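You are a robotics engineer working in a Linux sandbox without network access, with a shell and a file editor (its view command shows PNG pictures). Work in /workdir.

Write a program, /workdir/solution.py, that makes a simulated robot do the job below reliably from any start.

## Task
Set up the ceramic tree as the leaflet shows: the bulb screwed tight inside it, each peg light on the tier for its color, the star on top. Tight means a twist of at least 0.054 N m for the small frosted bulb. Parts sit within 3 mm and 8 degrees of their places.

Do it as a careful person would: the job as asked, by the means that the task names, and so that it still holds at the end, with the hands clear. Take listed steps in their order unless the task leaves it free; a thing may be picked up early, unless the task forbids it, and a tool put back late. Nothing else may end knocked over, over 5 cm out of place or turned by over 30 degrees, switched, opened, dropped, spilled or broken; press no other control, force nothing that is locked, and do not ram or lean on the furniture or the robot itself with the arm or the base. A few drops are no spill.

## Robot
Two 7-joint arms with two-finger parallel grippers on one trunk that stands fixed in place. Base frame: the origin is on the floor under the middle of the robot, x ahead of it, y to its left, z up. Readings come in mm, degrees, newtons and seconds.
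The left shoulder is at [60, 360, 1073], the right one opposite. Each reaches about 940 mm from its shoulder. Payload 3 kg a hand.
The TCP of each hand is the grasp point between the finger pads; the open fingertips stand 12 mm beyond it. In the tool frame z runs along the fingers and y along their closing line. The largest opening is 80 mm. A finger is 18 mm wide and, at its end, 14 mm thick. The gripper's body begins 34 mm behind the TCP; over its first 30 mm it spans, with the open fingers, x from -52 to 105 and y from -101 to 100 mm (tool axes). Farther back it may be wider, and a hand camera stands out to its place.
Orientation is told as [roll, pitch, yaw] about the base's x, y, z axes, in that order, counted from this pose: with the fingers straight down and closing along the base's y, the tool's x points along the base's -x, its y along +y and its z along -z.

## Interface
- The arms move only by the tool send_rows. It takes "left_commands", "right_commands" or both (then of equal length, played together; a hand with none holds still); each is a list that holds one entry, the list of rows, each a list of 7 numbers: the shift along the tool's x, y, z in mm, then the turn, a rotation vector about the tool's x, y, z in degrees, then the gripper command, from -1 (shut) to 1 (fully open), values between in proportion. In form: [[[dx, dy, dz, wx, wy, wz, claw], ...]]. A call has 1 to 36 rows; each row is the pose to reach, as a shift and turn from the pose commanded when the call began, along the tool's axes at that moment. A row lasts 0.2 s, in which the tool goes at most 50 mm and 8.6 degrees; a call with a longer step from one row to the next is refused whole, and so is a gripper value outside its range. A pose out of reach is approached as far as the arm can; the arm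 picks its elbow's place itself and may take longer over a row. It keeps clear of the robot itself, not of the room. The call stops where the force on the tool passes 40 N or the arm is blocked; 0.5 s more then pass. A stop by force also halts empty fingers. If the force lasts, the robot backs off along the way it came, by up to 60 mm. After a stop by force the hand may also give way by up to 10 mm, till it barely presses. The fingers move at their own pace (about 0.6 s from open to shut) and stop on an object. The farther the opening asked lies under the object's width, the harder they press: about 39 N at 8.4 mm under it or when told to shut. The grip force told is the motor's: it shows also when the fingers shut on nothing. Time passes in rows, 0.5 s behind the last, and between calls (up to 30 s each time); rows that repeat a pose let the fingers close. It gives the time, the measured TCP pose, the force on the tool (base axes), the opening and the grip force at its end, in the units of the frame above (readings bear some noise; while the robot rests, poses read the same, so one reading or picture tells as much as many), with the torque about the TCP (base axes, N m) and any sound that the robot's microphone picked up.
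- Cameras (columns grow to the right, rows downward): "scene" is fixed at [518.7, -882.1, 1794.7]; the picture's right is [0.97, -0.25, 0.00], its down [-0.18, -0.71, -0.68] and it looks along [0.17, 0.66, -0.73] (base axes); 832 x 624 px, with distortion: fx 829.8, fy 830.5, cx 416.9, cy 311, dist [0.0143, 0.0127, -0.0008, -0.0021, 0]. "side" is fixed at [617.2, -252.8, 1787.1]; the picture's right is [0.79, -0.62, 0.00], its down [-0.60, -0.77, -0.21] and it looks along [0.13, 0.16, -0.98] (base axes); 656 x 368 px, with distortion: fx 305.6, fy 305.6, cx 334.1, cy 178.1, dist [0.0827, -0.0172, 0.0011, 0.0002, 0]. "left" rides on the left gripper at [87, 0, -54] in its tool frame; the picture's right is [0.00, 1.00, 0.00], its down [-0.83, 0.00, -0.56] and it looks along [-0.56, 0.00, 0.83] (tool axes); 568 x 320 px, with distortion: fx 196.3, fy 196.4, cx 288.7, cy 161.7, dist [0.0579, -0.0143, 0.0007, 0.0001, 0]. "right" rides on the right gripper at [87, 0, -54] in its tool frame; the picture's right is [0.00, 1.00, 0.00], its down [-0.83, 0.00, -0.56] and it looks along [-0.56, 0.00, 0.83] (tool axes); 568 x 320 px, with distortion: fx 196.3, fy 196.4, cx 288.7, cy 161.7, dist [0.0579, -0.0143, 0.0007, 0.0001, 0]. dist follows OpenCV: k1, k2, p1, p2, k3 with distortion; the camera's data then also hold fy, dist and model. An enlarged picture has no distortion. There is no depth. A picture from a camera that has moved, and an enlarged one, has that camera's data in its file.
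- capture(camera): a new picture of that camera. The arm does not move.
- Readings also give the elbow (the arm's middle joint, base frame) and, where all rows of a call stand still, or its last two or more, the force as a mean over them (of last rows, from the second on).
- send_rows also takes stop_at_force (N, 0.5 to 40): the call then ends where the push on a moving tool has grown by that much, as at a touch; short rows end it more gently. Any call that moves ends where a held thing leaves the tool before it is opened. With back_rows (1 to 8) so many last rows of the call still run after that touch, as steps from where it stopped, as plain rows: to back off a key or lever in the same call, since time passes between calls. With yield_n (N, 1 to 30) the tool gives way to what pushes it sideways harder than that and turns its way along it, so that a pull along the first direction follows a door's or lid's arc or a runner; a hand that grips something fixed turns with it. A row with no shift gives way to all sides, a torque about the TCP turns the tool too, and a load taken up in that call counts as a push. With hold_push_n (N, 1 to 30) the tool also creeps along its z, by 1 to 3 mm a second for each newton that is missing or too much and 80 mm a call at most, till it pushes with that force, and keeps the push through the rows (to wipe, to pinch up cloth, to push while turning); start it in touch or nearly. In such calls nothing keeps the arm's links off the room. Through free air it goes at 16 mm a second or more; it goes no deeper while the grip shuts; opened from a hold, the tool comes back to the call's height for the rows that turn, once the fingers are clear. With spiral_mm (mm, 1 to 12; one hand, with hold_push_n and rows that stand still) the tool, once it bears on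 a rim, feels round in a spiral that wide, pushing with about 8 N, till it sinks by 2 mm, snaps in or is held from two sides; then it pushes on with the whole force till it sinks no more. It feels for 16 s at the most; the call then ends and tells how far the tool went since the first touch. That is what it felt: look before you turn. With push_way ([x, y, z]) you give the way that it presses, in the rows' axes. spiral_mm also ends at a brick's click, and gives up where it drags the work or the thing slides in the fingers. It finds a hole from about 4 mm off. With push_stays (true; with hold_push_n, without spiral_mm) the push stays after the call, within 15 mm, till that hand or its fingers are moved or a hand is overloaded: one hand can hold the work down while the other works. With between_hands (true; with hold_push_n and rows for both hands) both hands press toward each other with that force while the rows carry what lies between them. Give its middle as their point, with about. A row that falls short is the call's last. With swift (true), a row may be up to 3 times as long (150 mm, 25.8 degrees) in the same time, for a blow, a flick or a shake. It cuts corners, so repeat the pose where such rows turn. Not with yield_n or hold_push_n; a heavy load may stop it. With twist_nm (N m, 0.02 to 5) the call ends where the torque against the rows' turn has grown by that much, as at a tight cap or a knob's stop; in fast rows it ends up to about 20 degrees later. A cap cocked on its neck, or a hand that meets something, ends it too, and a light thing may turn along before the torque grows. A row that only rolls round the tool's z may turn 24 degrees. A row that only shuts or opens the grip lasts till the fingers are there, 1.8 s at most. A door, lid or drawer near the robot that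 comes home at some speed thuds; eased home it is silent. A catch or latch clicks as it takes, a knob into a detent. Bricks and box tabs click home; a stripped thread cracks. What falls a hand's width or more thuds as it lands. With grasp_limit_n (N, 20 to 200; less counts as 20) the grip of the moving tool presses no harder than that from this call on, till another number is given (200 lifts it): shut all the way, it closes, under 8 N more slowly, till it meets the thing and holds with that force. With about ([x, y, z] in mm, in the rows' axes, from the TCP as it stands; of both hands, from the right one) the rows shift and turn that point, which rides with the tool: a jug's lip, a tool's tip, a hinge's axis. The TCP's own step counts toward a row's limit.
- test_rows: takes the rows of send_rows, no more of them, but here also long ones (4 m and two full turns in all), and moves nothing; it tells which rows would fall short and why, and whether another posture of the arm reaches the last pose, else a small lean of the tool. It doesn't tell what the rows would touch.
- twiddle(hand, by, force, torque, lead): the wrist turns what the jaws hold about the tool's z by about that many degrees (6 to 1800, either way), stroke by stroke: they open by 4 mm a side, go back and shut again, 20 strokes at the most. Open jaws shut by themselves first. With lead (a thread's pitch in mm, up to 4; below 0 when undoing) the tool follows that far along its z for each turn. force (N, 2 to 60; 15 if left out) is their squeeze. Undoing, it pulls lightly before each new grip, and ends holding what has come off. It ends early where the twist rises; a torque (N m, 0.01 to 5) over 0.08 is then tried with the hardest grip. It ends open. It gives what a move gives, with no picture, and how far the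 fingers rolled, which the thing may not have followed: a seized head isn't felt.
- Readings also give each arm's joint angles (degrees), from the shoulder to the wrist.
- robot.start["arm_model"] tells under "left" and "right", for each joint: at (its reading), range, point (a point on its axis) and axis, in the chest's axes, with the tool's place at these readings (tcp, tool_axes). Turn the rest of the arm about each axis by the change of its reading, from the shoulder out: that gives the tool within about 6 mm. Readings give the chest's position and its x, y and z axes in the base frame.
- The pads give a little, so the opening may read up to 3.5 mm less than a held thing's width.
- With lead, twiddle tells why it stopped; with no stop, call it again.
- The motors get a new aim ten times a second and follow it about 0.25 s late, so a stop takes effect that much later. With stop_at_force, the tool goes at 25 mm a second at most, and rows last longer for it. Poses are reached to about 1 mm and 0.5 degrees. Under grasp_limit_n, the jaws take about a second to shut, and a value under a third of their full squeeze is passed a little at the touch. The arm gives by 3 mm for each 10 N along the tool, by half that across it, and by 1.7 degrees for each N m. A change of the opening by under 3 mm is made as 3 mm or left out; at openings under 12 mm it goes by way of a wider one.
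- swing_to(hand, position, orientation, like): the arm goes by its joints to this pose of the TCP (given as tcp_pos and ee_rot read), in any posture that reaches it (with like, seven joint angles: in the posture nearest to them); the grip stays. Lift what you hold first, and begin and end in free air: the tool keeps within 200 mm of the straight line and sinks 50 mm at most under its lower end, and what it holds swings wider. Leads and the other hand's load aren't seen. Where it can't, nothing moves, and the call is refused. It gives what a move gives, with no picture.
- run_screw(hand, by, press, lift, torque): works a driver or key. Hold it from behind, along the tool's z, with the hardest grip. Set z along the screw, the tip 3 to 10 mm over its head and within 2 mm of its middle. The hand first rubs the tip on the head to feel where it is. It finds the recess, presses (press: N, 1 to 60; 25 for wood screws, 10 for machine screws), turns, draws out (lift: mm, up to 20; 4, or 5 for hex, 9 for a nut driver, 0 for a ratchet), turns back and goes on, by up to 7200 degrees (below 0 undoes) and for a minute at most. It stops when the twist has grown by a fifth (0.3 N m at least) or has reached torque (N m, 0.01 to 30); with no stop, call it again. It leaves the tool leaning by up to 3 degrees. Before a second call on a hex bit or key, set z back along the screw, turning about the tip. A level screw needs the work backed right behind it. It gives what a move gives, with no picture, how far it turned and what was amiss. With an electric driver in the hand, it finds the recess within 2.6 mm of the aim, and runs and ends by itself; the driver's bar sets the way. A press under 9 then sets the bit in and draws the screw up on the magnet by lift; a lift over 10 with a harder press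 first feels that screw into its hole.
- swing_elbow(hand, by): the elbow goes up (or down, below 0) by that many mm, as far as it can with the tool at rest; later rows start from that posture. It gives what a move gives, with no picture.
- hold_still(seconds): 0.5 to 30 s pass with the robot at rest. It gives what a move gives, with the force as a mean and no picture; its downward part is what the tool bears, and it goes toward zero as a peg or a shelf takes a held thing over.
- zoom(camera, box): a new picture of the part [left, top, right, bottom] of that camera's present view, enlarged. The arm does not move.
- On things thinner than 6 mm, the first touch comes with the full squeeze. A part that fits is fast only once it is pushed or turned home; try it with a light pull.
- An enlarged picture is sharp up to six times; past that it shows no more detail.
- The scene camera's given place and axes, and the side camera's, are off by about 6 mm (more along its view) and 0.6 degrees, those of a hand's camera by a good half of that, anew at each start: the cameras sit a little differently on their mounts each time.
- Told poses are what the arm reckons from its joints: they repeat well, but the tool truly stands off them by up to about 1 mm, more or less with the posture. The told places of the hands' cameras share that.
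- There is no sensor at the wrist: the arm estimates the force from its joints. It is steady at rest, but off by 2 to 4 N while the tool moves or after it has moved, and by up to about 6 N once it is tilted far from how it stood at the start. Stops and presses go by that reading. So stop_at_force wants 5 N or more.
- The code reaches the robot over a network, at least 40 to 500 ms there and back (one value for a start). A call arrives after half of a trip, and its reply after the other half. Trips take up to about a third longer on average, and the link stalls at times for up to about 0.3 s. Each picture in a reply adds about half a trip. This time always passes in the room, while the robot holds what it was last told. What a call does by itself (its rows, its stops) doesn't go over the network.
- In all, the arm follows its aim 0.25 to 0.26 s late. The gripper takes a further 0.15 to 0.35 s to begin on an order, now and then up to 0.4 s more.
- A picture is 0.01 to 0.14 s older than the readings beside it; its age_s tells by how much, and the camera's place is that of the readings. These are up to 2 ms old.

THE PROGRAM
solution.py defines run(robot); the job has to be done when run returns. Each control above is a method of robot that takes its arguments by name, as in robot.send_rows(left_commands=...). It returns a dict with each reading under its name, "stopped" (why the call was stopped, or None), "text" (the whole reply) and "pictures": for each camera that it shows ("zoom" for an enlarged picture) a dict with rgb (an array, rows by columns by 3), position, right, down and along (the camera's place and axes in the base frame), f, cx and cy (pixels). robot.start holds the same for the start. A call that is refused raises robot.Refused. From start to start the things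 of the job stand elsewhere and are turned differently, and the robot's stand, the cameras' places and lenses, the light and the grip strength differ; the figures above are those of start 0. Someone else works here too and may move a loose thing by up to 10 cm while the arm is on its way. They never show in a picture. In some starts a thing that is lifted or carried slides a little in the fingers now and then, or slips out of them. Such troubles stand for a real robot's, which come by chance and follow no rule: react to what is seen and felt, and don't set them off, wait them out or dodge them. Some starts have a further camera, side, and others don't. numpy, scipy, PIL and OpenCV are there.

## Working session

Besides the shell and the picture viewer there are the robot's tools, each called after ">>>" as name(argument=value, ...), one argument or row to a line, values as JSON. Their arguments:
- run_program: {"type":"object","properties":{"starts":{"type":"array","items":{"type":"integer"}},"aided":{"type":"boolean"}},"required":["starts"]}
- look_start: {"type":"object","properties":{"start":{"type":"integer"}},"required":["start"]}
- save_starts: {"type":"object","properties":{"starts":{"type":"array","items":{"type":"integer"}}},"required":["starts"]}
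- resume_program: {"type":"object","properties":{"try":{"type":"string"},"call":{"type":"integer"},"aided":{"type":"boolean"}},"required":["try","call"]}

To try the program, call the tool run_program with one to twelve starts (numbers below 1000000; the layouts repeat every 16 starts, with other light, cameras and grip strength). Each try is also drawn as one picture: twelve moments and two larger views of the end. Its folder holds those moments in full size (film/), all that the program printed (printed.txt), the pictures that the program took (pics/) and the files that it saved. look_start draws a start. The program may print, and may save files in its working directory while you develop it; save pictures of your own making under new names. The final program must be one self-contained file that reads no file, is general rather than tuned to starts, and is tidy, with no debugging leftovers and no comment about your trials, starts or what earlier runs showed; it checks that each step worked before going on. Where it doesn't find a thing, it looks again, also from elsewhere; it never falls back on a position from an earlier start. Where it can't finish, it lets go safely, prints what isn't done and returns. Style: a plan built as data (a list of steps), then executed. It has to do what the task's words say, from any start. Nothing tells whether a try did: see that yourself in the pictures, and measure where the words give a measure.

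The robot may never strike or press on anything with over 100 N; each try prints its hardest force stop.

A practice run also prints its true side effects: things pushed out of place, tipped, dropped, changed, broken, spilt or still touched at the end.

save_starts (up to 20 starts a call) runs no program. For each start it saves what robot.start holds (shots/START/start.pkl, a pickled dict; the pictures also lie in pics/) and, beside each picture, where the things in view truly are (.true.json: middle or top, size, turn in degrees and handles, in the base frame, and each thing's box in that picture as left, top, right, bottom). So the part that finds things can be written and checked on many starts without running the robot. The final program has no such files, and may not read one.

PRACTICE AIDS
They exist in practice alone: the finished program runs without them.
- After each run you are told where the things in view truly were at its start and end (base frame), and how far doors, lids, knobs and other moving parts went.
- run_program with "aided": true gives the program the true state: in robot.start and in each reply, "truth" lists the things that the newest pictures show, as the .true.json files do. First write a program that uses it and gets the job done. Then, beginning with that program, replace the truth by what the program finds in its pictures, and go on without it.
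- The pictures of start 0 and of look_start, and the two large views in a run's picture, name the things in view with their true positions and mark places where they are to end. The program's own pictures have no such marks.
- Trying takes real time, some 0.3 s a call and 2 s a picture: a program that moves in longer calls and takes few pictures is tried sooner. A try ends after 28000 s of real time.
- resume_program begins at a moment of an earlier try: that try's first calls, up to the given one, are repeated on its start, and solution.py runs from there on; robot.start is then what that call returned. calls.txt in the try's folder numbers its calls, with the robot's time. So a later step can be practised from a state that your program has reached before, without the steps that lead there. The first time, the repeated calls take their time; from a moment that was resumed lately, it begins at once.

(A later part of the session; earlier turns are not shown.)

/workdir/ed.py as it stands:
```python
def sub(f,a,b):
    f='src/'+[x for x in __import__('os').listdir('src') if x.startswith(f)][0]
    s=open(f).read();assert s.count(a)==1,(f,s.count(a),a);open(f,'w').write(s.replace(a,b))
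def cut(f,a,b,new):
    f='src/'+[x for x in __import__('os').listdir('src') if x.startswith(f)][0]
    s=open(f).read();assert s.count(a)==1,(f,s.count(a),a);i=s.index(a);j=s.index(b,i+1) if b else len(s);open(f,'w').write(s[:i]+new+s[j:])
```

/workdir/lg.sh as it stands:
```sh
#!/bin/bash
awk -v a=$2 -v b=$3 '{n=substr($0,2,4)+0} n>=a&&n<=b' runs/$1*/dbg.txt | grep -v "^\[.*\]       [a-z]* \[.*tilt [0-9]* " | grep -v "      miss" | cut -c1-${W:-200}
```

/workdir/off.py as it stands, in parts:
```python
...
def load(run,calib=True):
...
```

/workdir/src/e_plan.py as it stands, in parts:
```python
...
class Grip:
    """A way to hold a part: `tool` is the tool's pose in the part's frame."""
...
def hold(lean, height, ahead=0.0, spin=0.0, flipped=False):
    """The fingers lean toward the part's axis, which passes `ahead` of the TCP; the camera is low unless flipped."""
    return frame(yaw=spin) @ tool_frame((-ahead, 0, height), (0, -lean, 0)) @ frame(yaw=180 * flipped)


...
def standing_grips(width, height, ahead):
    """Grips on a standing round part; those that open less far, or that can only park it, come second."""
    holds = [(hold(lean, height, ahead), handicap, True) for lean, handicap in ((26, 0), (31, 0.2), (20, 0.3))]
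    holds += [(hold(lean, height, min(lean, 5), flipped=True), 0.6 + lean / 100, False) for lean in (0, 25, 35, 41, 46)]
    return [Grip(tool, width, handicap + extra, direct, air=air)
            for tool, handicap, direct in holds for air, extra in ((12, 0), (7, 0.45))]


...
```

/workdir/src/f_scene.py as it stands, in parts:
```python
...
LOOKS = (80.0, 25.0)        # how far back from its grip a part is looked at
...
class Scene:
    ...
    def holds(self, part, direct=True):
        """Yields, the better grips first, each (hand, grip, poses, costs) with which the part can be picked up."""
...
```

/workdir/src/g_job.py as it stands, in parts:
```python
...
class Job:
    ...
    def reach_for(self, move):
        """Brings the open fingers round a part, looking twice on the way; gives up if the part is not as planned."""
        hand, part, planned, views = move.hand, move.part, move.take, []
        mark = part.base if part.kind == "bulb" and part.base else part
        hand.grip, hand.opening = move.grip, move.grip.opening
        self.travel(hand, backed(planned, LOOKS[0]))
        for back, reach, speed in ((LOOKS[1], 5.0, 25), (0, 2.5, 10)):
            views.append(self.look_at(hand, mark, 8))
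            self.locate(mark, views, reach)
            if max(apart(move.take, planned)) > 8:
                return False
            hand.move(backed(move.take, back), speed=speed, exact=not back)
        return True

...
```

```bash
cd /workdir && W=230 ./lg.sh 023_start2016 56 76 | grep -v send_rows; echo; W=260 ./lg.sh 023_start2016 160 200; grep -E "MOVE|WORLD" runs/023_start2016/dbg.txt | cut -c1-200
```

```text
[  56  130.5]   fit locate blue [56] q 0.96 moved [ 2.2 -3.   1.4] turn [ 0.  0. -0.] ERR [-0.7 -0.   0.6] tilt 0.0/0
[  58  138.0] MOVE left bulb park lying [636.4 363.2 772.1] [   0.    0. -100.] -> [718.9 435.7 763.1] [  0.   0. -15.] cost 3.07 skew 0.0 w 53
[  60  143.2]   fit locate bulb [60] q 0.94 moved [-0.4 -1.2  0.3] turn [-0.   0.  -0.1] ERR [-0.9 -1.  -0.9] tilt 90.2/90
[  62  145.4]   fit locate bulb [60, 62] q 0.86 moved [-0.  -0.1 -0.2] turn [0. 0. 0.] ERR [-0.9 -1.  -1.1] tilt 90.2/90
[  69  163.5]   WORLD small frosted bulb [718. 435. 761.] -> [729. 433. 761.] tcp dist 10
[  74  172.5]   fit locate bulb [72, 74] q 0.17 moved [ 3.1 -1.6  4.7] turn [-7.1  1.9 -0.4] ERR [-7.   1.1  4. ] tilt 97.5/90
[  74  172.5] TROUBLE run:2203 | examine:1823 | locate:1780 the bulb part is not where it was

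[ 160  434.0]   fit locate stand [160] q 0.98 moved [2.7 3.2 0.8] turn [ 0.   0.  -2.7] ERR [ 0.4 -0.2 -2.5] tilt 0.0/0 yaw -77.9/-78.0
[ 161  439.6]      send_rows r [ 491.1 -450.8 1103.5] [0.1 0.1 0.1] w 36.4 F [ 1.3  0.3 -0.3] Tz 0.0 J [  2 -20 -13 135  -5  65  -8] E [  26 -379 1397]   
[ 162  443.9]      send_rows l [657.   78.8 888. ] [ -0.2 -19.8 -59.4] w 34.1 F [ 1.4  0.7 -1.8] Tz 0.0 J [ 14  28  11 114  17  23 -51] E [ 269  292 1314]   
[ 164  448.8]      send_rows l [693.9  69.6 887.6] [   0.1  -20.  -150.2] w 34.1 F [-0.1  0.6 -0.9] Tz 0.07 J [   3   49   26   76   -4   71 -126] E [ 345  311 1224]   
[ 165  448.8]   fit bulb_excess bulb [163, 165] q 0.79 moved [-0.4  0.1  3.7] turn [0. 0. 0.] ERR [-0.  -0.1  0.7] tilt 0.0/0
[ 165  448.8]    BULB_EXCESS 2.159
[ 166  457.9]      send_rows l [ 490.4  449.9 1103. ] [0.1 0.3 0. ] w 34.1 F [ 1.6 -1.1 -0.6] Tz 0.04 J [-22 -20   9 135   3  65 -14] E [  34  336 1398]   
[ 167  459.4]      swing_to l [ 490.6  450.  1103.3] [ 0.1 -0.2 -0.1] w 34.1 F [ 0.1  0.  -1.3] Tz 0.13 J [ -1 -20 -10 135  -4  65  -9] E [  25  373 1397] {'hand': 'left', 'position': [490.1, 450.0, 1103.1], 'orientation': [0, 0, 0], 'like': [-1.1, -20.4, -9.8
[ 168  459.4] MOVE right red park lying [848.  -75.7 764.4] [   0.    35.  -173.2] -> [619.7 -60.4 764.5] [ -0.  20. -45.] cost 4.61 skew 0.0 w 39
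[ 169  466.1]      send_rows r [ 772.3 -117.4  856.5] [  0.1  31.6 168.6] w 51.4 F [0.2 1.2 1.3] Tz -0.13 J [  18   43    0   94  -48   21 -108] E [ 323 -274 1246]   
[ 170  468.6]      send_rows r [802.2 -81.6 829.7] [  -0.2   34.8 -173.4] w 51.4 F [-0.7  0.4  1.2] Tz -0.04 J [  13   53    6   85  -51   12 -124] E [ 352 -283 1198]   
[ 171  468.6]   fit locate red [171] q 0.94 moved [-0.3  0.3 -0.1] turn [0.  0.  1.6] ERR [-0.9 -0.1 -0.9] tilt 96.4/95
[ 172  470.9]      send_rows r [832.9 -77.7 784.5] [   0.2   34.8 -171.7] w 51.4 F [ 1.3 -0.5  1.4] Tz 0.09 J [  12   64    8   72  -49   14 -130] E [ 371 -282 1136]   
[ 173  470.9]   fit locate red [171, 173] q 0.93 moved [ 0.3 -0.2 -2.5] turn [0.  0.  0.2] ERR [-0.6 -0.3 -3.4] tilt 96.4/95
[ 174  473.3]      send_rows r [847.9 -75.1 763.6] [  -0.3   34.8 -171.5] w 51.4 F [0.7 1.4 0.3] Tz -0.14 J [  11   71   11   64  -47   16 -134] E [ 376 -282 1101]  stopped in row 7 (right hand): the force on the tool passed its limit at 40 N (the readings are
[ 174  473.3] TROUBLE run:2203 | mount_tree:2090 | free:2062 | <genexpr>:2062 | park:1988 | transfer:1964 | pick:2288 | reach_for:1846 | move:2294 | move:1032 the right arm was held up
[ 175  474.8]      send_rows r [847.9 -75.2 763.7] [  -0.3   34.9 -171.5] w 51.4 F [0.7 1.4 0.2] Tz -0.15 J [  11   71   11   64  -47   16 -134] E [ 376 -283 1101]   
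[ 176  476.7]      send_rows r [827.8 -78.8 792.6] [  -0.3   34.9 -171.5] w 51.4 F [ 0.5  0.2 -1.8] Tz -0.13 J [  11   62    9   74  -50   13 -130] E [ 369 -285 1148]   
[ 177  483.3]      send_rows r [ 531.5 -403.3 1063.4] [-0.1  4.3 23.8] w 51.4 F [ 0.1  0.1 -0.4] Tz -0.15 J [  7 -10 -11 130  -4  64 -26] E [  85 -372 1398]   
[ 178  486.0]      send_rows r [ 489.4 -449.7 1102.9] [-0.1  0.2 -0.2] w 51.4 F [ 0.6 -0.4 -0.7] Tz -0.08 J [  1 -21 -12 135  -5  65  -8] E [  25 -377 1397]   
[ 179  488.3]      send_rows l [ 599.5  330.  1100.5] [ 0.  -0.2  0. ] w 34.1 F [ 0.8 -0.1 -2.4] Tz 0.02 J [  5  -3  -2 117   0  65   3] E [ 128  357 1392]   
[ 181  491.4]      send_rows l [ 600.2  110.  1100.4] [ 0.  -0.2  0. ] w 34.1 F [ 1.3 -0.8 -1.6] Tz -0.05 J [ 16   7  10 105  -1  68  26] E [ 171  314 1377]   
[ 183  494.1]      send_rows l [ 730.3  200.3 1080.1] [ 0.  11.9  0. ] w 34.1 F [ 1.2  1.1 -1.2] Tz 0.02 J [ 9 36  5 63  0 92 14] E [ 308  312 1280]   
[ 185  497.9]      send_rows l [ 490.1  449.6 1103.5] [-0.1  0.   0. ] w 34.1 F [ 1.5 -1.4 -1.6] Tz 0.03 J [ -5 -20  -6 135  -2  65 -10] E [  27  366 1398]   
[ 186  500.2]      send_rows r [ 599.9 -329.4 1100.1] [-0.2  0.2 -0.1] w 51.4 F [-0.3 -0.3  2.4] Tz -0.05 J [  7  -2  -4 117   0  66   4] E [ 130 -357 1392]   
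[ 188  503.3]      send_rows r [ 599.8 -110.1 1100.9] [-0.2  0.1 -0.2] w 51.4 F [ 0.1  0.2 -0.1] Tz -0.05 J [ 18   7   7 105  -1  68  26] E [ 171 -313 1376]   
[ 190  506.0]      send_rows r [ 729.7 -200.2 1080.2] [ 0.  11.7  0.3] w 51.4 F [-1.8  0.   0. ] Tz 0.06 J [11 36  3 64  1 92 13] E [ 306 -309 1282]   
[ 191  506.0] IDENTIFY True 16 table 749.0859168656086 5s
[ 191  506.0]       boards [(array([742.8, 257.6]), 175, array([145.4, 110.4])), (array([ 744.5, -206.1]), 178, array([110.9,  85.4]))]
[ 192  514.8]      send_rows r [831.5 -90.  831.5] [  0.  -20.2  29.8] w 51.4 F [-2.2 -0.5  0.2] Tz -0.11 J [ 14  58   8  70  -4  32 -11] E [ 361 -276 1169]   
[ 194  518.5]      send_rows r [815.1 -52.6 820.7] [ -0.  -34.8 -29.7] w 51.4 F [ 2.1 -0.2 -0.1] Tz -0.12 J [ 48  66 -34  69  -2  34  68] E [ 308 -156 1136]   
[ 195  518.5]   fit locate red [193, 195] q 0.88 moved [-4.   0.5  0.1] turn [-0.7 -0.2 -1.1] ERR [-0.4 -0.3 -0.8] tilt 96.0/95
[ 196  524.1]      send_rows r [ 489.3 -449.6 1103. ] [ 0.1 -0.1  0. ] w 51.4 F [-0.1 -0.8 -0.7] Tz -0.05 J [ 28 -25 -35 135 -16  67   1] E [  17 -437 1388]   
[ 197  525.9]      swing_to r [ 490.2 -450.1 1102.9] [-0.2 -0.1  0. ] w 51.4 F [-1.2  0.4  0.2] Tz 0.01 J [ -4 -20  -7 135  -3  65  -9] E [  26 -368 1398] {'hand': 'right', 'position': [490.1, -450.0, 1103.1], 'orientation': [0, 0, 0], 'like': [-4.0, -20.3, -7
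[ 198  531.2]      send_rows l [574.7 -79.2 831. ] [ -0.3 -20.  -89.7] w 34.1 F [-1.2  0.  -1.5] Tz 0.16 J [ 20  39  20 107  10  25 -64] E [ 294  245 1270]   
[ 200  536.1]      send_rows l [ 547.5 -106.2  830.4] [ -0.1 -20.    0.2] w 34.1 F [ 0.6  0.9 -2.9] Tz 0.15 J [ 79  44 -35 108  18  22  39] E [ 156  106 1254]   
[  43  100.3] MOVE right blue park up [668.3 -26.8 775.6] [  0. -26. 135.] -> [ 661.9 -366.8  775.6] [  0. -26. 105.] cost 0.16 skew 0.0 w 11.6
[  58  138.0] MOVE left bulb park lying [636.4 363.2 772.1] [   0.    0. -100.] -> [718.9 435.7 763.1] [  0.   0. -15.] cost 3.07 skew 0.0 w 53
[  69  163.5]   WORLD small frosted bulb [718. 435. 761.] -> [729. 433. 761.] tcp dist 10
[ 107  251.0] MOVE left stand park up [856.4  11.7 798.9] [  0.  -38.   -8.2] -> [670.1  50.  798.9] [  0. -38. -90.] cost 0.93 skew 0.0 w 22
[ 122  284.5] MOVE left bulb seat lying [729.7 436.9 765.5] [ 0.  37.2 75. ] -> [665.6  47.8 822.9] [  0. -53.  30.] cost 1.95 skew 0.0 w 22
[ 145  334.1] MOVE right bulb park up [671.3  52.6 827.2] [  0.   0. 150.] -> [671.3  52.6 827.2] [  0.   0. 150.] cost 0.12 skew 0.0 w 22
[ 152  410.3]   WORLD small frosted bulb [670.  52. 820.] -> [667.  52. 811.] tcp dist 6
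[ 157  429.6]   WORLD white tree stand [667.  52. 774.] -> [670.  56. 774.] tcp dist 37
[ 157  429.6]   WORLD small frosted bulb [667.  52. 811.] -> [670.  56. 811.] tcp dist 3
[ 168  459.4] MOVE right red park lying [848.  -75.7 764.4] [   0.    35.  -173.2] -> [619.7 -60.4 764.5] [ -0.  20. -45.] cost 4.61 skew 0.0 w 39
[ 204  546.2] MOVE right red park lying [851.4 -75.2 764.8] [ -0.  -30.    7.4] -> [616.9 -55.5 762.9] [  0.   0. 120.] cost 4.68 skew 0.0 w 39
[ 225  597.8] MOVE left tree seat up [776.4 255.2 956.4] [  0.2  -0.1 -64.6] -> [672.5  54.8 980.1] [  0.    0.  -77.9] cost 0.01 skew 0.0 w 18
[ 240  628.2] MOVE left red seat lying [620.9 -65.6 766.1] [   0.    42.1 -147.8] -> [671.6 142.1 830.7] [   0.1  -53.2 -103.1] cost 2.32 skew 0.0 w 11.6
[ 262  672.1] MOVE right red seat up [ 715.3 -209.6  786.8] [ -0. -26.  45.] -> [621.7 -14.  838.4] [  0.2 -25.9  61.6] cost 0.96 skew 0.0 w 11.6
[ 282  701.7] MOVE right red seat up [ 593.4 -288.6  775.8] [  0. -26.  90.] -> [721.1 -12.3 836. ] [ -0.  -26.1 119.8] cost 0.33 skew 0.0 w 11.6
[ 302  731.9] MOVE right red seat up [ 742.8 -355.3  775.7] [  0. -26.  30.] -> [588.3  79.6 836.6] [  0.  -25.8  -3. ] cost 0.58 skew 0.0 w 11.6
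[ 323  766.7] MOVE right tree seat up [671.   55.7 979.6] [  0.1   0.1 133.1] -> [671.2  55.2 979.6] [ 0.   0.  42.5] cost 0.20 skew 0.0 w 18
[ 339  795.9] MOVE right red seat up [ 838.6 -329.7  775.4] [  0. -26.  75.] -> [695.7 -24.8 836.2] [ -0.2 -26.  101. ] cost 0.29 skew 0.0 w 11.6
[ 359  828.2] MOVE right yellow seat up [679.7 -71.8 775.3] [  0. -26.  60.] -> [611.8  25.7 881.9] [  0.2 -26.   40.8] cost 0.40 skew 0.0 w 11.6
[ 379  857.4] MOVE right yellow seat up [ 588.6 -198.   775.1] [  0. -26.  90.] -> [697.9  -2.7 882. ] [  0.1 -25.9 102.9] cost 0.29 skew 0.0 w 11.6
[ 399  887.1] MOVE right yellow seat up [ 763.6 -204.8  786.3] [  0. -26. -15.] -> [638.8 114.3 882. ] [ -0.1 -26.  -56.2] cost 2.15 skew 0.0 w 11.6
[ 419  923.6] MOVE right tree seat up [669.7  54.9 979.9] [  0.1   0.2 131.9] -> [669.9  54.1 979.9] [ 0.   0.  42.5] cost 0.20 skew 0.0 w 18
[ 436  955.2] MOVE right yellow seat up [ 717.7 -261.6  786.3] [  0. -26.  90.] -> [698.9  -1.7 882. ] [ -0.3 -26.  116.4] cost 0.96 skew 0.0 w 11.6
[ 458  988.7] MOVE right blue seat up [ 761.3 -260.2  786.3] [  0. -26.  30.] -> [633.7  26.3 925.7] [  0.1 -25.9  41.2] cost 1.17 skew 0.0 w 11.6
[ 478 1020.9] MOVE right blue seat up [ 658.8 -358.2  775.3] [ -0. -20. -45.] -> [659.2 101.9 925.9] [ -0.3 -20.  -64.2] cost 3.07 skew 0.0 w 11.6
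[ 498 1055.7] MOVE right tree seat up [669.5  55.  979.6] [  0.    0.1 101.3] -> [669.5  54.5 979.6] [ 0.   0.  72.5] cost 0.06 skew 0.0 w 18
[ 514 1083.2] MOVE right blue seat lying [ 574.9 -107.   764.2] [ -0.   39.6 -38.6] -> [700.6  19.4 920. ] [ -0.2 -53.  118.8] cost 3.03 skew 0.0 w 11.6
[ 537 1129.8] MOVE left star seat up [624.3 222.1 801.5] [  0.    0.  -95.3] -> [ 668.4   57.2 1007.8] [   0.     0.  -137.3] cost 0.10 skew 0.0 w 8
```

```bash
cd /workdir && grep -E "MOVE|WORLD|test_rows|IDENT|red \[9" runs/023_start2020/dbg.txt | cut -c1-220 | head -50; awk '{n=substr($0,2,4)+0} n>=359&&n<=372' runs/023_start2020/dbg.txt | grep -v "tilt [0-9]* " | cut -c1-220; grep -n "def fit_resting" -A32 src/b_vision.py
```

```text
[  23   40.4] IDENTIFY True 16 table 749.3990651064822 8s
[  29   59.7] MOVE left bulb park lying [545.5 303.1 764.8] [   0.     0.  -134.8] -> [633.7 376.8 763.8] [   0.   -0. -105.] cost 2.64 skew 0 w 11.4
[  40   89.6]   WORLD small frosted bulb [639. 397. 761.] -> [644. 396. 761.] tcp dist 21
[  47  107.8] MOVE right stand park up [860.9 -17.5 799.6] [  0.  -38.   38.9] -> [669.9  20.  799.6] [  0. -38.  90.] cost 0.93 skew 0.0 w 22
[  64  145.2] MOVE left bulb seat lying [646.4 399.3 765.2] [ 0.  49.8 72.6] -> [665.6  17.4 822.7] [  0.  -40.   29.6] cost 1.65 skew 0.0 w 22
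[  85  187.9] MOVE right bulb park up [671.2  18.9 827.1] [  0.   0. 150.] -> [671.2  18.9 827.1] [  0.   0. 150.] cost 0.13 skew 0.0 w 22
[  92  270.5]   WORLD small frosted bulb [671.  18. 820.] -> [669.  18. 811.] tcp dist 9
[ 108  312.9] MOVE left tree seat up [751.7 213.6 954.7] [ -0.1   0.1 -65.5] -> [671.6  20.  979.6] [  0.    0.  -82.7] cost 0.00 skew 0.0 w 18
[ 124  349.0] MOVE right red seat up [554.6  13.8 775.9] [  0. -26. -15.] -> [591.2  48.8 837.7] [  0.1 -26.1  -8.4] cost 0.64 skew 0.0 w 11.6
[ 144  380.4] MOVE right red seat up [ 727.2 -226.8  786.8] [  0. -26.  90.] -> [714.2 -54.4 837.3] [ -0.1 -25.9 114.5] cost 0.95 skew 0.0 w 11.6
[ 164  414.2] MOVE right red seat up [ 808.4 -331.6  775.8] [  0. -26.  60.] -> [614.7 -46.2 837.7] [  0.4 -26.1  56.5] cost 0.44 skew 0.0 w 11.6
[ 184  447.8] MOVE right tree seat up [670.2  18.7 980.4] [ -0.2   0.  157.6] -> [670.5  19.4 980.4] [0.  0.  7.5] cost 0.43 skew 0.0 w 18
[ 197  476.9]   WORLD red peg light [746.  30. 834.] -> [746.  29. 830.] tcp dist 170
[ 197  476.9]   WORLD red peg light [683.  95. 834.] -> [684.  96. 830.] tcp dist 170
[ 200  479.1] MOVE right red seat up [ 750.9 -371.   776.1] [  0. -26.  30.] -> [706.9 -57.9 836.9] [ -0.4 -26.  108.3] cost 0.40 skew 0.0 w 11.6
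[ 237  549.5] IDENTIFY True 16 table 749.349148614534 5s
[ 252  580.9] IDENTIFY True 16 table 749.349148614534 5s
[ 267  612.2] IDENTIFY True 16 table 749.349148614534 5s
[ 283  644.8] IDENTIFY True 16 table 749.349148614534 4s
[ 298  675.9] IDENTIFY True 16 table 749.349148614534 5s
[ 314  708.6] IDENTIFY True 16 table 749.349148614534 4s
[ 329  739.6] IDENTIFY True 16 table 749.349148614534 5s
[ 344  770.6] IDENTIFY True 16 table 749.349148614534 4s
[ 360  803.1] IDENTIFY True 16 table 749.349148614534 5s
[ 361  803.1] MOVE right red park up [ 923.9 -136.9  776. ] [   0.   46. -165.] -> [ 721.2 -384.8  776. ] [  0.  46. -75.] cost 6.30 skew 0.0 w 11.6
[ 378  856.8] MOVE right red seat up [ 715.  -385.3  778.7] [ -0. -26.  45.] -> [608.8 -39.3 836.7] [  0.1 -26.   50.4] cost 0.43 skew 0.0 w 11.6
[ 398  893.5] MOVE right yellow seat up [743.7 -70.9 775.6] [  0. -20. 105.] -> [629.  -31.4 882.9] [  0.  -20.1  45.3] cost 0.89 skew 0.0 w 11.6
[ 418  926.1] MOVE right yellow seat up [ 770.2 -219.7  786.6] [  0. -26.   0.] -> [618.1  58.5 882.6] [  0.  -26.1 -24.5] cost 1.33 skew 0.0 w 11.6
[ 438  960.3] MOVE right yellow seat up [ 727.5 -276.5  786.6] [  0. -26.  90.] -> [720.2 -23.1 883.1] [ -0.  -26.  127.9] cost 1.57 skew 0.0 w 11.6
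[ 460 1009.3] MOVE left tree seat up [668.3  19.3 980.3] [ -0.1   0.1 -23.3] -> [667.8  19.3 980.3] [   0.     0.  -142.5] cost 0.29 skew 0.0 w 18
[ 478 1046.0] MOVE right yellow seat up [ 783.7 -371.   775.6] [  0. -26.  75.] -> [692.7 -41.5 883.5] [ -0.2 -25.9  98.6] cost 0.30 skew 0.0 w 11.6
[ 498 1079.1] MOVE right blue seat up [ 618.5 -229.7  775.8] [ -0. -26.  45.] -> [651.  -21.7 926.8] [  0.1 -26.1  67.3] cost 0.87 skew 0.0 w 11.6
[ 519 1117.5] MOVE left blue seat up [ 598.2 -259.5  776. ] [  0. -26. -60.] -> [641.2  57.4 926.8] [ -0.2 -25.9 -52.4] cost 0.51 skew 0.0 w 11.6
[ 539 1154.0] MOVE left tree seat up [669.9  19.8 981. ] [  0.1  -0.1 -52.5] -> [670.2  19.6 981. ] [   0.     0.  -112.5] cost 0.12 skew 0.0 w 18
[ 557 1186.6] MOVE right blue seat up [ 777.  -276.6  787.2] [  0. -26.  90.] -> [697.2 -17.4 927.9] [ -0.1 -26.  127.2] cost 1.16 skew 0.0 w 11.6
[ 578 1227.5] MOVE left star seat up [597.6 183.5 801.5] [  0.    0.  -95.1] -> [ 668.6   21.1 1008.2] [ -0.1  -0.2 -82.7] cost 0.05 skew 0.0 w 8
[ 359  803.1]      send_rows r [ 730. -200. 1080.] [-0.  12.   0.2] w 23.4 F [-0.4 -0.6  0.3] Tz -0.04 J [ 1 37 18 63 -8 93 17] E [ 313 -329 1278]   
[ 360  803.1] IDENTIFY True 16 table 749.349148614534 5s
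[ 360  803.1]       boards [(array([715.5, 217. ]), 174, array([145.5, 110.3])), (array([ 751.4, -219.5]), 0, array([110.,  85.]))]
[ 361  803.1] MOVE right red park up [ 923.9 -136.9  776. ] [   0.   46. -165.] -> [ 721.2 -384.8  776. ] [  0.  46. -75.] cost 6.30 skew 0.0 w 11.6
[ 362  815.9]      send_rows r [ 789.9 -173.8  906.1] [  0.1  41.  167.2] w 23.4 F [ 1.  -1.8 -4. ] Tz 0.11 J [ -5  40  22  96 -82  28 -89] E [ 324 -351 1264]   
[ 363  819.4]      send_rows r [ 867.9 -151.6  831.3] [   0.1   46.  -165. ] w 23.4 F [-1.  -1.7 -4.2] Tz 0.11 J [  -8   67   25   69  -82    8 -122] E [ 381 -368 1130]   
[ 364  819.4]   fit locate red [364] q 0.72 moved [-2.9 -1.4  1.4] turn [0. 0. 0.] ERR [-1.2 -1.   1.2] tilt 0.0/0
[ 365  821.9]      send_rows r [ 904.  -142.7  794.6] [   0.1   46.  -165. ] w 23.4 F [-1.8 -2.2 -3.3] Tz 0.03 J [  -5   81   32   51  -73   12 -140] E [ 386 -347 1052]   
[ 366  821.9]   fit locate red [364, 366] q 0.70 moved [ 0.8  0.3 -3.2] turn [0. 0. 0.] ERR [-0.4 -0.6 -2. ] tilt 0.0/0
[ 367  824.5]      send_rows r [ 921.6 -137.7  774.5] [   0.1   46.  -165. ] w 23.4 F [ 0.4 -1.9 -2.7] Tz 0.12 J [   0   94   39   33  -64   17 -157] E [ 372 -309  989]   
[ 368  826.9]      send_rows r [ 921.6 -137.8  774.5] [   0.1   46.  -165. ] w 11.2 F [ 0.3 -1.9 -3.1] Tz 0.12 J [   0   94   39   33  -64   17 -157] E [ 372 -309  989] {'grasp_limit_n': 20}  
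[ 369  829.5]      send_rows r [ 921.3 -138.1  820.3] [   0.1   46.1 -164.7] w 11.2 F [ 0.5 -1.7 -5.8] Tz 0.01 J [  -4   83   36   46  -68   16 -149] E [ 385 -337 1045]   
[ 370  838.0]      send_rows r [ 631.5 -289.3  900.1] [ 0.4 46.2 64.3] w 11.2 F [1.6 0.9 1.1] Tz 0.05 J [ -3  39  25  93 -44  93 -27] E [ 318 -337 1271]   
[ 371  846.0]      send_rows r [ 724.8 -413.4  847.3] [  0.3  46.2 -74.8] w 11.2 F [-1.4 -2.8  2.2] Tz -0.34 J [-24  53  13  76  30  79  48] E [ 341 -466 1201]   
[ 372  847.4]      send_rows r [ 729.1 -413.9  846.7] [  0.3  46.2 -74.8] w 11.2 F [-2.9 -1.7  0.2] Tz -0.36 J [-24  54  13  74  29  79  48] E [ 343 -466 1196]   
289:def fit_resting(views, part, others, table, play, reach, like=None):
290-    """The fit for a part that rests on something, within about `play` mm of where it, or else `like`, is."""
291-    like = like or part
292-    sunk = tilt_of(like.pose) < 25 and like.pose[2, 3] > table + 5
293-    return fit_part(views, part, resting_guesses(like, table, play, reach), others, sunk=sunk)
294-
295-
296-def best_shift(views, edges, pose, offsets, gap):
297-    """Of the given shifts of a pose, the one whose edges meet the most contrast: (score, shifted pose)."""
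298-    score = np.zeros(len(offsets))
299-    for view in views:
300-        for colour, points, normals in edges(view, pose):
301-            pixels, image = view.project(points + offsets[:, None]), view.contrast(colour)
302-            step = normals * gap * view.scale(points)[:, None]
303-            fall = view.sample(image, pixels - step) - view.sample(image, pixels + step)
304-            score += np.tanh(np.nan_to_num(fall) / 0.6).sum(1)
305-    return score.max(), shifted(pose, offsets[np.argmax(score)])
306-
307-
308-def true_mount(view):
309-    """The camera's pose on the tool, from where the picture shows the finger pads, and how well they agree."""
310-    sight = unit(place_of(view.tool) - view.eye)
311-    axes = np.array([view.tool[:3, 1], np.cross(sight, view.tool[:3, 1]), sight])
312-    _, tool = best_shift([view], pad_edges, view.tool, lattice((9, 0.6), (9, 0.6), (12, 2)) @ axes, 0.6)
313-    tool, agreed = fit_edges([view], pad_edges, tool, view.eye, np.array([3, 3, 3, 0.22, 0.22, 0.22]), 1.5, axes.T)
314-    return inv(tool) @ view.camera, agreed
```

```bash
cd /workdir && sed -n 1,295p src/b_vision.py
```

```text
# ------------------------------------------------------------------------------------------------ pictures

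class View:
    """An undistorted picture with the pose of its camera (x right, y down, z along) and of the tool."""

    def __init__(self, picture, camera, tool, gain, opening, load=()):
        self.rgb = picture["rgb"].astype(np.float32) * gain
        self.f, self.centre = picture["f"], np.array([picture["cx"], picture["cy"]]) - 0.5
        self.camera, self.tool, self.opening, self.load = camera, tool, opening, list(load)
        self.size = self.rgb.shape[:2]
        self.cache = {}

    @property
    def eye(self):
        return place_of(self.camera)

    def project(self, points):
        local = (points - self.eye) @ self.camera[:3, :3]
        return local[..., :2] / np.maximum(local[..., 2:], 1.0) * self.f + self.centre

    def scale(self, points):
        """Pixels per mm at these points."""
        return self.f / np.maximum((points - self.eye) @ self.camera[:3, 2], 1.0)

    def rays(self, pixels):
        return np.c_[(pixels - self.centre) / self.f, np.ones(len(pixels))] @ self.camera[:3, :3].T

    @staticmethod
    def sample(image, pixels):
        return ndimage.map_coordinates(image, [pixels[..., 1], pixels[..., 0]], np.float32, order=1, cval=np.nan)

    def stencil(self, hulls, grow=0):
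        """Where these convex pieces lie in the picture."""
        mask = np.zeros(self.size, np.uint8)
        for points in hulls:
            pixels = np.clip(self.project(points[self.scale(points) < self.f / 5]), -8000, 8000)
            if len(pixels):
                cv2.fillConvexPoly(mask, cv2.convexHull(np.round(pixels * 8).astype(np.int32)), 1, shift=3)
        return cv2.dilate(mask, np.ones((2 * grow + 1,) * 2, np.uint8))

    def fingers(self):
        inner = self.opening / 2
        boxes = [((-9, inner + 1, -6), (9, inner + 14, 10)), ((-11, inner + 9, -34), (11, inner + 26, -6))]
        return [carry(self.tool, block(low, high) * [1, side, 1]) for low, high in boxes for side in (-1, 1)]

    def contrast(self, colour):
        """A picture that is bright where things have this colour, in the shade as in the light."""
        if colour not in self.cache:
            shade = (self.rgb.max(2) + 0.6) / 1.3 if colour in (*PEG_COLOURS, "brass") else 1
            self.cache[colour] = self.rgb @ np.array(CONTRASTS[colour], np.float32) / shade
        return self.cache[colour]

    def mask(self, colour):
        if "masks" not in self.cache:
            self.cache["masks"] = colour_masks(self.rgb)
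        return self.cache["masks"][colour]

    def thickness(self, colour):
        """For each pixel, how deep it lies inside a patch of this colour."""
        if (colour, "thickness") not in self.cache:
            mask = cv2.morphologyEx(self.mask(colour).astype(np.uint8), cv2.MORPH_CLOSE, np.ones((3, 3), np.uint8))
            if colour != "white":
                mask = ndimage.binary_fill_holes(mask).astype(np.uint8)
            self.cache[colour, "thickness"] = cv2.distanceTransform(mask, cv2.DIST_L2, 5)
        return self.cache[colour, "thickness"]


CONTRASTS = {"red": (1, -0.8, -0.2), "yellow": (0.5, 0.5, -1), "brass": (0.6, 0.4, -1), "blue": (-0.8, -0.2, 1),
             "white": (0.2, 0.3, 0.5), "black": (-0.3, -0.4, -0.3), "rim": (1, -0.6, 0.6)}


def table_colour(rgb):
    """The commonest near-grey colour of a picture."""
    pixels = rgb.reshape(-1, 3)
    top = pixels.max(1)
    return np.median(pixels[top - pixels.min(1) <= 0.2 * top], axis=0)


def colour_masks(rgb):
    """Colour classes of a picture whose gain makes the table grey, at a level near 1."""
    hue, saturation, value = cv2.split(cv2.cvtColor(cv2.GaussianBlur(rgb, (0, 0), 0.7), cv2.COLOR_RGB2HSV))
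    pale = saturation < 0.13
    level = np.clip(np.median(value[pale]), 0.7, 1.3) if pale.any() else 1.0

    def near(middle, width):
        return np.abs(wrapped(hue - middle)) < width

    return {"red": near(357, 15) & (saturation > 0.42) & (value > 0.25),
            "yellow": (near(47, 11) & (saturation > 0.55) | near(51, 9) & (saturation > 0.38)) & (value > 0.4),
            "brass": near(44, 12) & (saturation > 0.5) | near(48, 8) & (saturation > 0.33),
            "blue": near(225, 22) & (saturation > 0.38) & (value > 0.25),
            "green": near(140, 35) & (saturation > 0.25),
            "wood": near(31, 11) & (saturation > 0.22) & (saturation < 0.65),
            "white": (saturation < 0.2) & (value > 1.14 * level),
            "black": (value < 0.62 * level) & (saturation < 0.4),
            "table": (saturation < 0.1) & (np.abs(value / level - 0.95) < 0.35)}


# ------------------------------------------------------------------------------------------------ fitting

def line_edges(view, colour, points, along, inward):
    """Edge samples on a line; `inward` points to the side that has the colour."""
    pixels = view.project(points)
    normals = unit(view.project(points + along) - pixels)[:, ::-1] * [1, -1]
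    normals *= -np.sign(np.sum((view.project(points + inward) - pixels) * normals, axis=1))[:, None]
    return colour, points, normals


def outline_edges(view, part, ignored, sunk):
    """Edge samples along the outline of a part, but for its stem if that is sunk in a hole."""
    hulls = part.hulls()
    own = view.stencil(hulls)
    for (colour, _), hull in zip(part.shape.pieces, hulls):
        pixels = view.project(hull)
        corners = cv2.convexHull(pixels.astype(np.float32), returnPoints=False)[:, 0]
        corners = np.r_[corners, corners[0]]
        sides = np.diff(pixels[corners], axis=0)
        run = np.r_[0, np.cumsum(norm(sides, axis=1))]
        stations = np.linspace(0, run[-1], int(np.clip(run[-1] / 2, 8, 120)), endpoint=False)
        points = np.transpose([np.interp(stations, run, values) for values in hull[corners].T])
        normals = unit(sides[np.searchsorted(run, stations, "right") - 1])[:, ::-1] * [1, -1]
        seen = view.sample(own | ignored, view.project(points) + 2.5 * normals) == 0
        if sunk:
            seen &= (points - place_of(part.pose)) @ axis_of(part.pose) > STEM - 0.5
        yield colour, points[seen], normals[seen]


def rim_edges(view, tree, ignored):
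    """Edge samples along the visible stretches of the tree's rims."""
    posts = [carry(tree.pose, mouth + lathe((-11, 7.5), (1, 7.5))) for tier in TIERS[:3] for mouth in tier.mouths()]
    hidden = ignored | view.stencil(posts)
    for tier, hull in reversed(list(zip(TIERS, tree.hulls()))):
        angles = np.linspace(0.3, 360.3, tier.tips * 22, endpoint=False)
        points = carry(tree.pose, tier.rim(angles))
        along = unit(carry(tree.pose, tier.rim(angles + 0.2)) - points)
        outward, up = np.cross(along, axis_of(tree.pose)), axis_of(tree.pose)
        seen = np.sum((outward + up) * unit(view.eye - points), axis=1) > 0.4
        seen &= view.sample(hidden, view.project(points)) == 0
        yield line_edges(view, "rim", points[seen], along[seen], (outward - up)[seen])
        hidden = hidden | view.stencil([hull], 2)


def stand_edges(view, stand, ignored):
    """Edge samples round the socket and round those of the red dots that face the camera."""
    def shown(colour, points, along, inward, wanted=True):
        seen = wanted & (view.sample(ignored, view.project(points)) == 0)
        return line_edges(view, colour, *(np.broadcast_to(values, points.shape)[seen] for values in (points, along, inward)))

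    up = axis_of(stand)
    facing = stand @ frame(yaw=bearing(carry(inv(stand), view.eye)))
    ways = ring(1, 0, 60, -60)[:21] @ facing[:3, :3].T
    slope = np.tan(np.radians(elevation(carry(inv(stand), view.eye) - RIM_TOP * UP)))
    yield shown("black", carry(stand, 34.4 * UP) + 11 * ways, np.cross(up, ways), up, slope > 0.42)
    yield shown("black", carry(stand, (SOCKET_TOP - 0.3) * UP) - 10.7 * ways, np.cross(up, ways), ways - up)
    for side in (-1, 1):
        points = np.linspace((1, 11 * side, 35), (1, 11 * side, SOCKET_TOP - 1.5), 15)
        yield shown("black", carry(facing, points), up, -side * facing[:3, 1], points[:, 2] > RIM_TOP + 1.5 - 36 * slope)
    for dot in carry(stand, STAND_DOTS):
        outward, sight = unit(dot - carry(stand, -20 * UP)), unit(view.eye - dot)
        ways = unit(np.cross(sight, ring(1, 0, 16) @ view.camera[:3, :3].T))
        yield shown("red", dot + 2.6 * ways, np.cross(sight, ways), -ways, (ways @ outward > -0.3) & (outward @ sight > 0.1))


PAD_LINES = [((8.75, 3, 9.82), (8.75, 8, 9.82), (0, 0, -1)), ((8.75, 9.15, -4), (8.75, 9.15, 8), (0, -1, 0)),
             ((7, 7.64, -5.8), (-7, 7.64, -5.8), (0, -1, 0)), ((-8.75, 2, -5.18), (-8.75, 7, -5.18), (0, 0, 1))]


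def pad_edges(view, tool):
    """Edge samples along the black finger pads."""
    for (start, end, inward), side in itertools.product(PAD_LINES, (-1, 1)):
        mirror = np.array([1, side, 1])
        points = carry(tool, (np.linspace(start, end, 16) + [0, view.opening / 2, 0]) * mirror)
        yield line_edges(view, "black", points, unit(points[1] - points[0]), tool[:3, :3] @ (inward * mirror))


def trace(view, colour, points, normals, reach):
    """For each edge sample, the plane through the eye in which the nearest strong edge lies, and its strength."""
    pixels = view.project(points)
    span = np.ceil(max(2.0, reach * np.median(view.scale(points))))
    steps = np.arange(-span - 1.5, span + 1.6, 0.5)
    profile = view.sample(view.contrast(colour), pixels[:, None] + normals[:, None] * steps[:, None])
    fall, steps = np.nan_to_num(profile[:, :-4] - profile[:, 4:]), steps[2:-2]
    if colour == "white":
        fall = np.abs(fall)
    best = np.clip(np.argmax(fall * (1 - 0.4 * (steps / steps[-1]) ** 2), axis=1), 1, len(steps) - 2)
    before, peak, after = (fall[np.arange(len(best)), best + k] for k in (-1, 0, 1))
    offset = steps[best] + np.clip((before - after) / np.minimum(before - 2 * peak + after, -1e-6), -2, 2) / 4
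    across = np.sum(((pixels - view.centre) + normals * offset[:, None]) * normals, axis=1) / view.f
    planes = unit(np.c_[normals, -across]) @ view.camera[:3, :3].T
    return planes, np.clip(peak / 0.08 - 0.5, 0, 1)


def fit_edges(views, edges, guess, pivot, play, reach, axes):
    """Moves a pose till its edges lie on those of the pictures.

    `play` holds the expected errors of the guess: three shifts and three turns about `pivot`, along `axes`.
    Returns the pose and the share of the edge samples that agree with it.
    """
    spread = np.r_[play[:3], np.radians(play[3:]), 0.5]
    change, pose, agreed = np.zeros(7), guess, 0.0
    for reach in np.geomspace(reach, 0.8, 5):
        found = [(points, *trace(view, colour, points, normals, reach), np.tile(view.eye, (len(points), 1)),
                  1 / view.scale(points))
                 for view in views for colour, points, normals in edges(view, pose) if len(points)]
        if not found:
            return guess, 0.0
        points, planes, strength, eyes, pixel = (np.concatenate(column) for column in zip(*found))
        local = carry(inv(pose), points)
        noise = np.hypot(0.1, 0.4 * pixel)
        for _ in range(4):
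            points = carry(pose, local)
            miss = np.sum(planes * (points - eyes), axis=1) + change[6] * pixel
            arms = points - pivot - axes @ change[:3]
            slope = np.c_[planes @ axes, np.cross(arms, planes) @ axes, pixel] * spread
            weight = strength / (1 + (miss / np.maximum(reach / 3, noise)) ** 2) / noise ** 2
            weight *= min(1.0, 40 * len(views) / len(miss))
            change += spread * np.linalg.solve(slope.T @ (slope * weight[:, None]) + np.eye(7),
                                               -slope.T @ (weight * miss) - change / np.maximum(spread, 1e-9))
            motion = frame(pivot + axes @ change[:3])
            motion[:3, :3] = Rotation.from_rotvec(axes @ change[3:6]).as_matrix()
            pose = motion @ shifted(guess, -pivot)
        agreed = np.mean(strength * (np.abs(miss) < 3 * noise))
    return pose, agreed


def edges_of(part, views, others=(), held=False, sunk=False):
    """The function that gives the part's edges in a view at a pose."""
    def in_the_way(view):
        nearer = [other for other in others if other not in (part, part.base) and (
            other.kind == part.kind or other.base is part or view.scale(other.middle) > view.scale(part.middle))]
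        return view.stencil(hulls_of(nearer) + view.fingers() + ([] if held else view.load), 2)

    ignored = {view: in_the_way(view) for view in views}
    if part.kind == "tree":
        return lambda view, pose: rim_edges(view, Part("tree", pose), ignored[view])
    if part.kind == "stand":
        return lambda view, pose: stand_edges(view, pose, ignored[view])
    return lambda view, pose: outline_edges(view, Part(part.kind, pose), ignored[view], sunk)


@dataclass
class Guess:
    """Where a fit begins.  The play is along the given axes, or else along the part's own."""
    pose: np.ndarray
    play: tuple
    reach: float
    handicap: float = 0.0
    axes: np.ndarray = None


def fit_part(views, part, guesses, others=(), held=False, sunk=False):
    """The part's pose as the pictures show it, and how well they agree."""
    edges, fits = edges_of(part, views, others, held, sunk), []
    for guess in guesses:
        axes = (guess.pose if guess.axes is None else guess.axes)[:3, :3]
        pose, agreed = fit_edges(views, edges, guess.pose, carry(guess.pose, part.shape.middle * UP),
                                 np.array(guess.play, float), guess.reach, axes)
        fits.append((agreed - guess.handicap, pose, agreed))
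    return max(fits, key=lambda fit: fit[0])[1:]


def held_guesses(part, tool):
    """The part is in the fingers as it was, or has slid.  The star is seen edge on, which tells nothing of its distance."""
    depth = part.kind != "star"
    firm = (0.7, 0.5, 0.7, 0.5, 0.5, 1) if part.kind in BIG_PARTS else (depth, 0.3, 1, 1, 1, 1)
    return [Guess(part.pose, firm, 3.5, 0, tool), Guess(part.pose, (4 * depth, 0.5, 4, 2, 8, 2), 8.0, 0.12, tool)]


def resting_guesses(part, table, play, reach):
    pose, shifts = part.pose, (play, play, play)
    if part.kind == "stand":
        return [Guess(pose @ frame(yaw=turn), (play, play, min(play, 1.5), 0, 0, 2), reach, abs(turn) / 200)
                for turn in (0, 6, -6, 12, -12)]
    if part.kind == "tree":
        plumb = frame([*part.middle[:2], table + TREE_SEAT if part.base else pose[2, 3]], yaw=yaw_of(pose))
        return [Guess(plumb, (*shifts, 0.2, 0.2, play), reach), Guess(pose, (*shifts, 3, 3, play), reach, 0.1)]
    twist = 2 * play * (part.kind == "star")
    if part.upright:
        plumb = frame(part.middle - part.shape.middle * UP, yaw=yaw_of(pose))
        return [Guess(plumb, (*shifts, 0, 0, twist), reach), Guess(pose, (*shifts, 10, 10, twist), reach, 0.15)]
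    if part.examined:
        return [Guess(pose, (play, play, 0.3, 0, 0, 3 * play), reach, axes=np.eye(3))]
    others = [pose @ turn for turn in part.shape.lookalikes if tilt_of(pose @ turn) < 125]
    return [Guess(option, (*shifts, 3 * play, 3 * play, twist), reach) for option in (pose, *others)]


def fit_resting(views, part, others, table, play, reach, like=None):
    """The fit for a part that rests on something, within about `play` mm of where it, or else `like`, is."""
    like = like or part
    sunk = tilt_of(like.pose) < 25 and like.pose[2, 3] > table + 5
    return fit_part(views, part, resting_guesses(like, table, play, reach), others, sunk=sunk)
```

```bash
cd /workdir && cat > /tmp/x.py <<'E'
from ed import *
sub('b','(play, play, 0.3, 0, 0, 3 * play)','(play, play, 0, 0, 0, 3 * play)')
sub('g','''((LOOKS[1], 5.0, 25), (0, 2.5, 10)):''','''((LOOKS[1], 5.0, 25), (0, 2.5, 8 if part.upright else 2)):''')
sub('e','''    return [Grip(tool, width, handicap + extra, direct, air=air)''','''    holds.append((hold(47, height - 4.5, 10, flipped=True), 1.9, False))
    return [Grip(tool, width, handicap + extra, direct, air=air)''')
E
PYTHONPATH=. python3 /tmp/x.py; W=170 ./lg.sh 023_start2016 553 570 | grep "sits_well red\|locate"; cat > t62.py <<'E'
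import pickle,sys,numpy as np,glob
# last truth of every part seen in the final views
for d in sorted(glob.glob(f'runs/{sys.argv[1]}_start*')):
    D=pickle.load(open(d+'/dbg.pkl','rb'));seen={}
    for v in D['views'][-4:]:
        for t in v['truth']: seen[(t['name'],tuple(np.round(np.array(t['centre'])/12)))]=(t['centre'][2],t['tilt'])
    print(d,{k:(len({tuple(b) for a,b in seen if k in a}),max(seen[a,b][1] for a,b in seen if k in a)) for k in ('red','yellow','blue','star','ceramic')})
E
python3 t62.py 023
```

```text
[ 565 1186.1]   fit locate tree [558] q 1.00 moved [3.4 1.1 0.7] turn [-0.  -0.1 -0.1] ERR [ 1.3  1.1 -0.5] tilt 0.1/0 yaw 43.5/43.0
[ 565 1186.1]   fit sits_well red [558] q 1.00 moved [ 0.  -0.9 -0.1] turn [ 3.4 -2.8  0. ] ERR [ 2.5 -0.7 -0.3] tilt 4.4/0
[ 565 1186.1]   fit sits_well red [558] q 0.70 moved [-0.2 -0.1 -0.4] turn [-0.4  3.4 -0.1] ERR [ 2.1 -0.8 -0.3] tilt 3.3/0
[ 565 1186.1]   fit sits_well red [558] q 1.00 moved [-0.3 -0.2 -0.8] turn [-0.9  1.  -0.1] ERR [ 1.8  0.3 -0.9] tilt 1.3/0
[ 565 1186.1]   fit sits_well red [558] q 1.00 moved [-0.2 -0.  -0.4] turn [1.4 2.9 0.2] ERR [ 1.9 -0.8 -0.4] tilt 3.1/0
[ 565 1186.1]   fit sits_well red [558] q 0.45 moved [-0.9  2.2 -1.4] turn [-0.7  0.9 -0.2] ERR [ 1.1  1.9 -1.3] tilt 1.1/0
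[ 565 1186.1]   fit locate tree [560] q 0.99 moved [-1.4 -1.8  0. ] turn [-0.   0.1  0. ] ERR [-0.  -0.7 -0.5] tilt 0.1/0 yaw 43.6/43.0
[ 565 1186.1]   fit sits_well red [560] q 1.00 moved [ 0.3  0.2 -0.5] turn [ 0.9 -3.4 -0.1] ERR [ 1.4 -1.4 -0.7] tilt 3.5/0
[ 565 1186.1]   fit sits_well red [560] q 0.44 moved [ 0.2  0.4 -0.9] turn [ 0.3 -1.2 -0.1] ERR [ 1.1 -2.  -0.8] tilt 1.2/0
[ 565 1186.1]   fit sits_well red [560] q 1.00 moved [-0.4 -0.2  0.6] turn [-0.8 -4.2  0.1] ERR [ 0.3 -1.4  0.4] tilt 4.3/0
[ 565 1186.1]   fit sits_well red [560] q 0.00 moved [ 0.1  0.  -0. ] turn [ 0.  -0.1 -0. ] ERR [ 0.9 -2.5 -0. ] tilt 0.2/0
[ 565 1186.1]   fit sits_well red [560] q 1.00 moved [-0.2  0.6 -1.1] turn [ 1.6  1.7 -0.1] ERR [ 0.4 -1.4 -1.2] tilt 2.2/0
[ 565 1186.1]   fit locate tree [563] q 1.00 moved [ 1.4  1.  -0.9] turn [-0.  -0.1 -0.2] ERR [ 1.3  0.3 -1.4] tilt 0.2/0 yaw 43.4/43.0
[ 565 1186.1]   fit sits_well red [563] q 0.96 moved [ 0.4 -0.5  0.2] turn [ 2.  -1.6 -0. ] ERR [ 2.9 -0.8 -1.1] tilt 2.6/0
[ 565 1186.1]   fit sits_well red [563] q 0.76 moved [ 0.6 -0.5  1.6] turn [-3.2 -1.4 -0. ] ERR [ 2.7 -2.1  0.8] tilt 3.7/0
[ 565 1186.1]   fit sits_well red [563] q 1.00 moved [-0.2 -0.3 -0.6] turn [-0.6  0.5 -0. ] ERR [ 2.2 -0.5 -1.7] tilt 0.8/0
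[ 565 1186.1]   fit sits_well red [563] q 1.00 moved [ 0.1  0.4 -0.2] turn [ 1.7  1.4 -0. ] ERR [ 2.  -1.  -1.2] tilt 2.0/0
[ 565 1186.1]   fit sits_well red [563] q 0.26 moved [-0.8  2.6 -1. ] turn [-0.4 -0.1  0. ] ERR [ 1.3  1.4 -1.9] tilt 0.5/0
[ 565 1186.1]   fit locate tree [565] q 0.98 moved [-1.3  2.4 -0.1] turn [0.2 0.1 0. ] ERR [ 0.   2.6 -1.5] tilt 0.1/0 yaw 43.4/43.0
[ 565 1186.1]   fit sits_well red [565] q 0.92 moved [-0.4 -0.1 -0.1] turn [-1.2  0.6  0.1] ERR [ 0.8  2.1 -1.2] tilt 1.2/0
[ 565 1186.1]   fit sits_well red [565] q 1.00 moved [-0.5  0.5  0.2] turn [-0.6  2.1 -0. ] ERR [ 0.3  1.4 -1. ] tilt 2.1/0
[ 565 1186.1]   fit sits_well red [565] q 0.00 moved [0. 0. 0.] turn [0. 0. 0.] ERR [ 1.   2.3 -0.9] tilt 0.1/0
[ 565 1186.1]   fit sits_well red [565] q 0.96 moved [ 0.7 -0.1  0.1] turn [ 0.3 -3.1  0.3] ERR [ 1.2  1.  -1.2] tilt 3.2/0
[ 565 1186.1]   fit sits_well red [565] q 1.00 moved [ 0.1 -0.  -0. ] turn [-1.2 -1.2 -0. ] ERR [ 0.8  1.2 -1. ] tilt 1.6/0
runs/023_start2012 {'red': (5, 0), 'yellow': (4, 0), 'blue': (3, 0), 'star': (2, 2), 'ceramic': (1, 0)}
runs/023_start2013 {'red': (5, 0), 'yellow': (4, 0), 'blue': (3, 0), 'star': (2, 0), 'ceramic': (1, 0)}
runs/023_start2014 {'red': (5, 0), 'yellow': (4, 0), 'blue': (3, 0), 'star': (1, 0), 'ceramic': (1, 0)}
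runs/023_start2015 {'red': (5, 0), 'yellow': (4, 0), 'blue': (3, 0), 'star': (1, 0), 'ceramic': (1, 0)}
runs/023_start2016 {'red': (5, 0), 'yellow': (4, 0), 'blue': (3, 0), 'star': (1, 0), 'ceramic': (1, 0)}
runs/023_start2017 {'red': (5, 0), 'yellow': (4, 0), 'blue': (3, 0), 'star': (1, 0), 'ceramic': (1, 0)}
runs/023_start2018 {'red': (5, 0), 'yellow': (4, 0), 'blue': (3, 0), 'star': (1, 0), 'ceramic': (1, 0)}
runs/023_start2019 {'red': (5, 0), 'yellow': (4, 0), 'blue': (3, 0), 'star': (1, 0), 'ceramic': (1, 0)}
runs/023_start2020 {'red': (5, 0), 'yellow': (4, 0), 'blue': (3, 0), 'star': (1, 0), 'ceramic': (1, 0)}
runs/023_start2021 {'red': (5, 0), 'yellow': (4, 0), 'blue': (3, 0), 'star': (2, 1), 'ceramic': (1, 0)}
runs/023_start2022 {'red': (5, 0), 'yellow': (4, 0), 'blue': (3, 0), 'star': (1, 0), 'ceramic': (1, 0)}
runs/023_start2023 {'red': (5, 0), 'yellow': (4, 0), 'blue': (3, 0), 'star': (1, 0), 'ceramic': (1, 0)}
```

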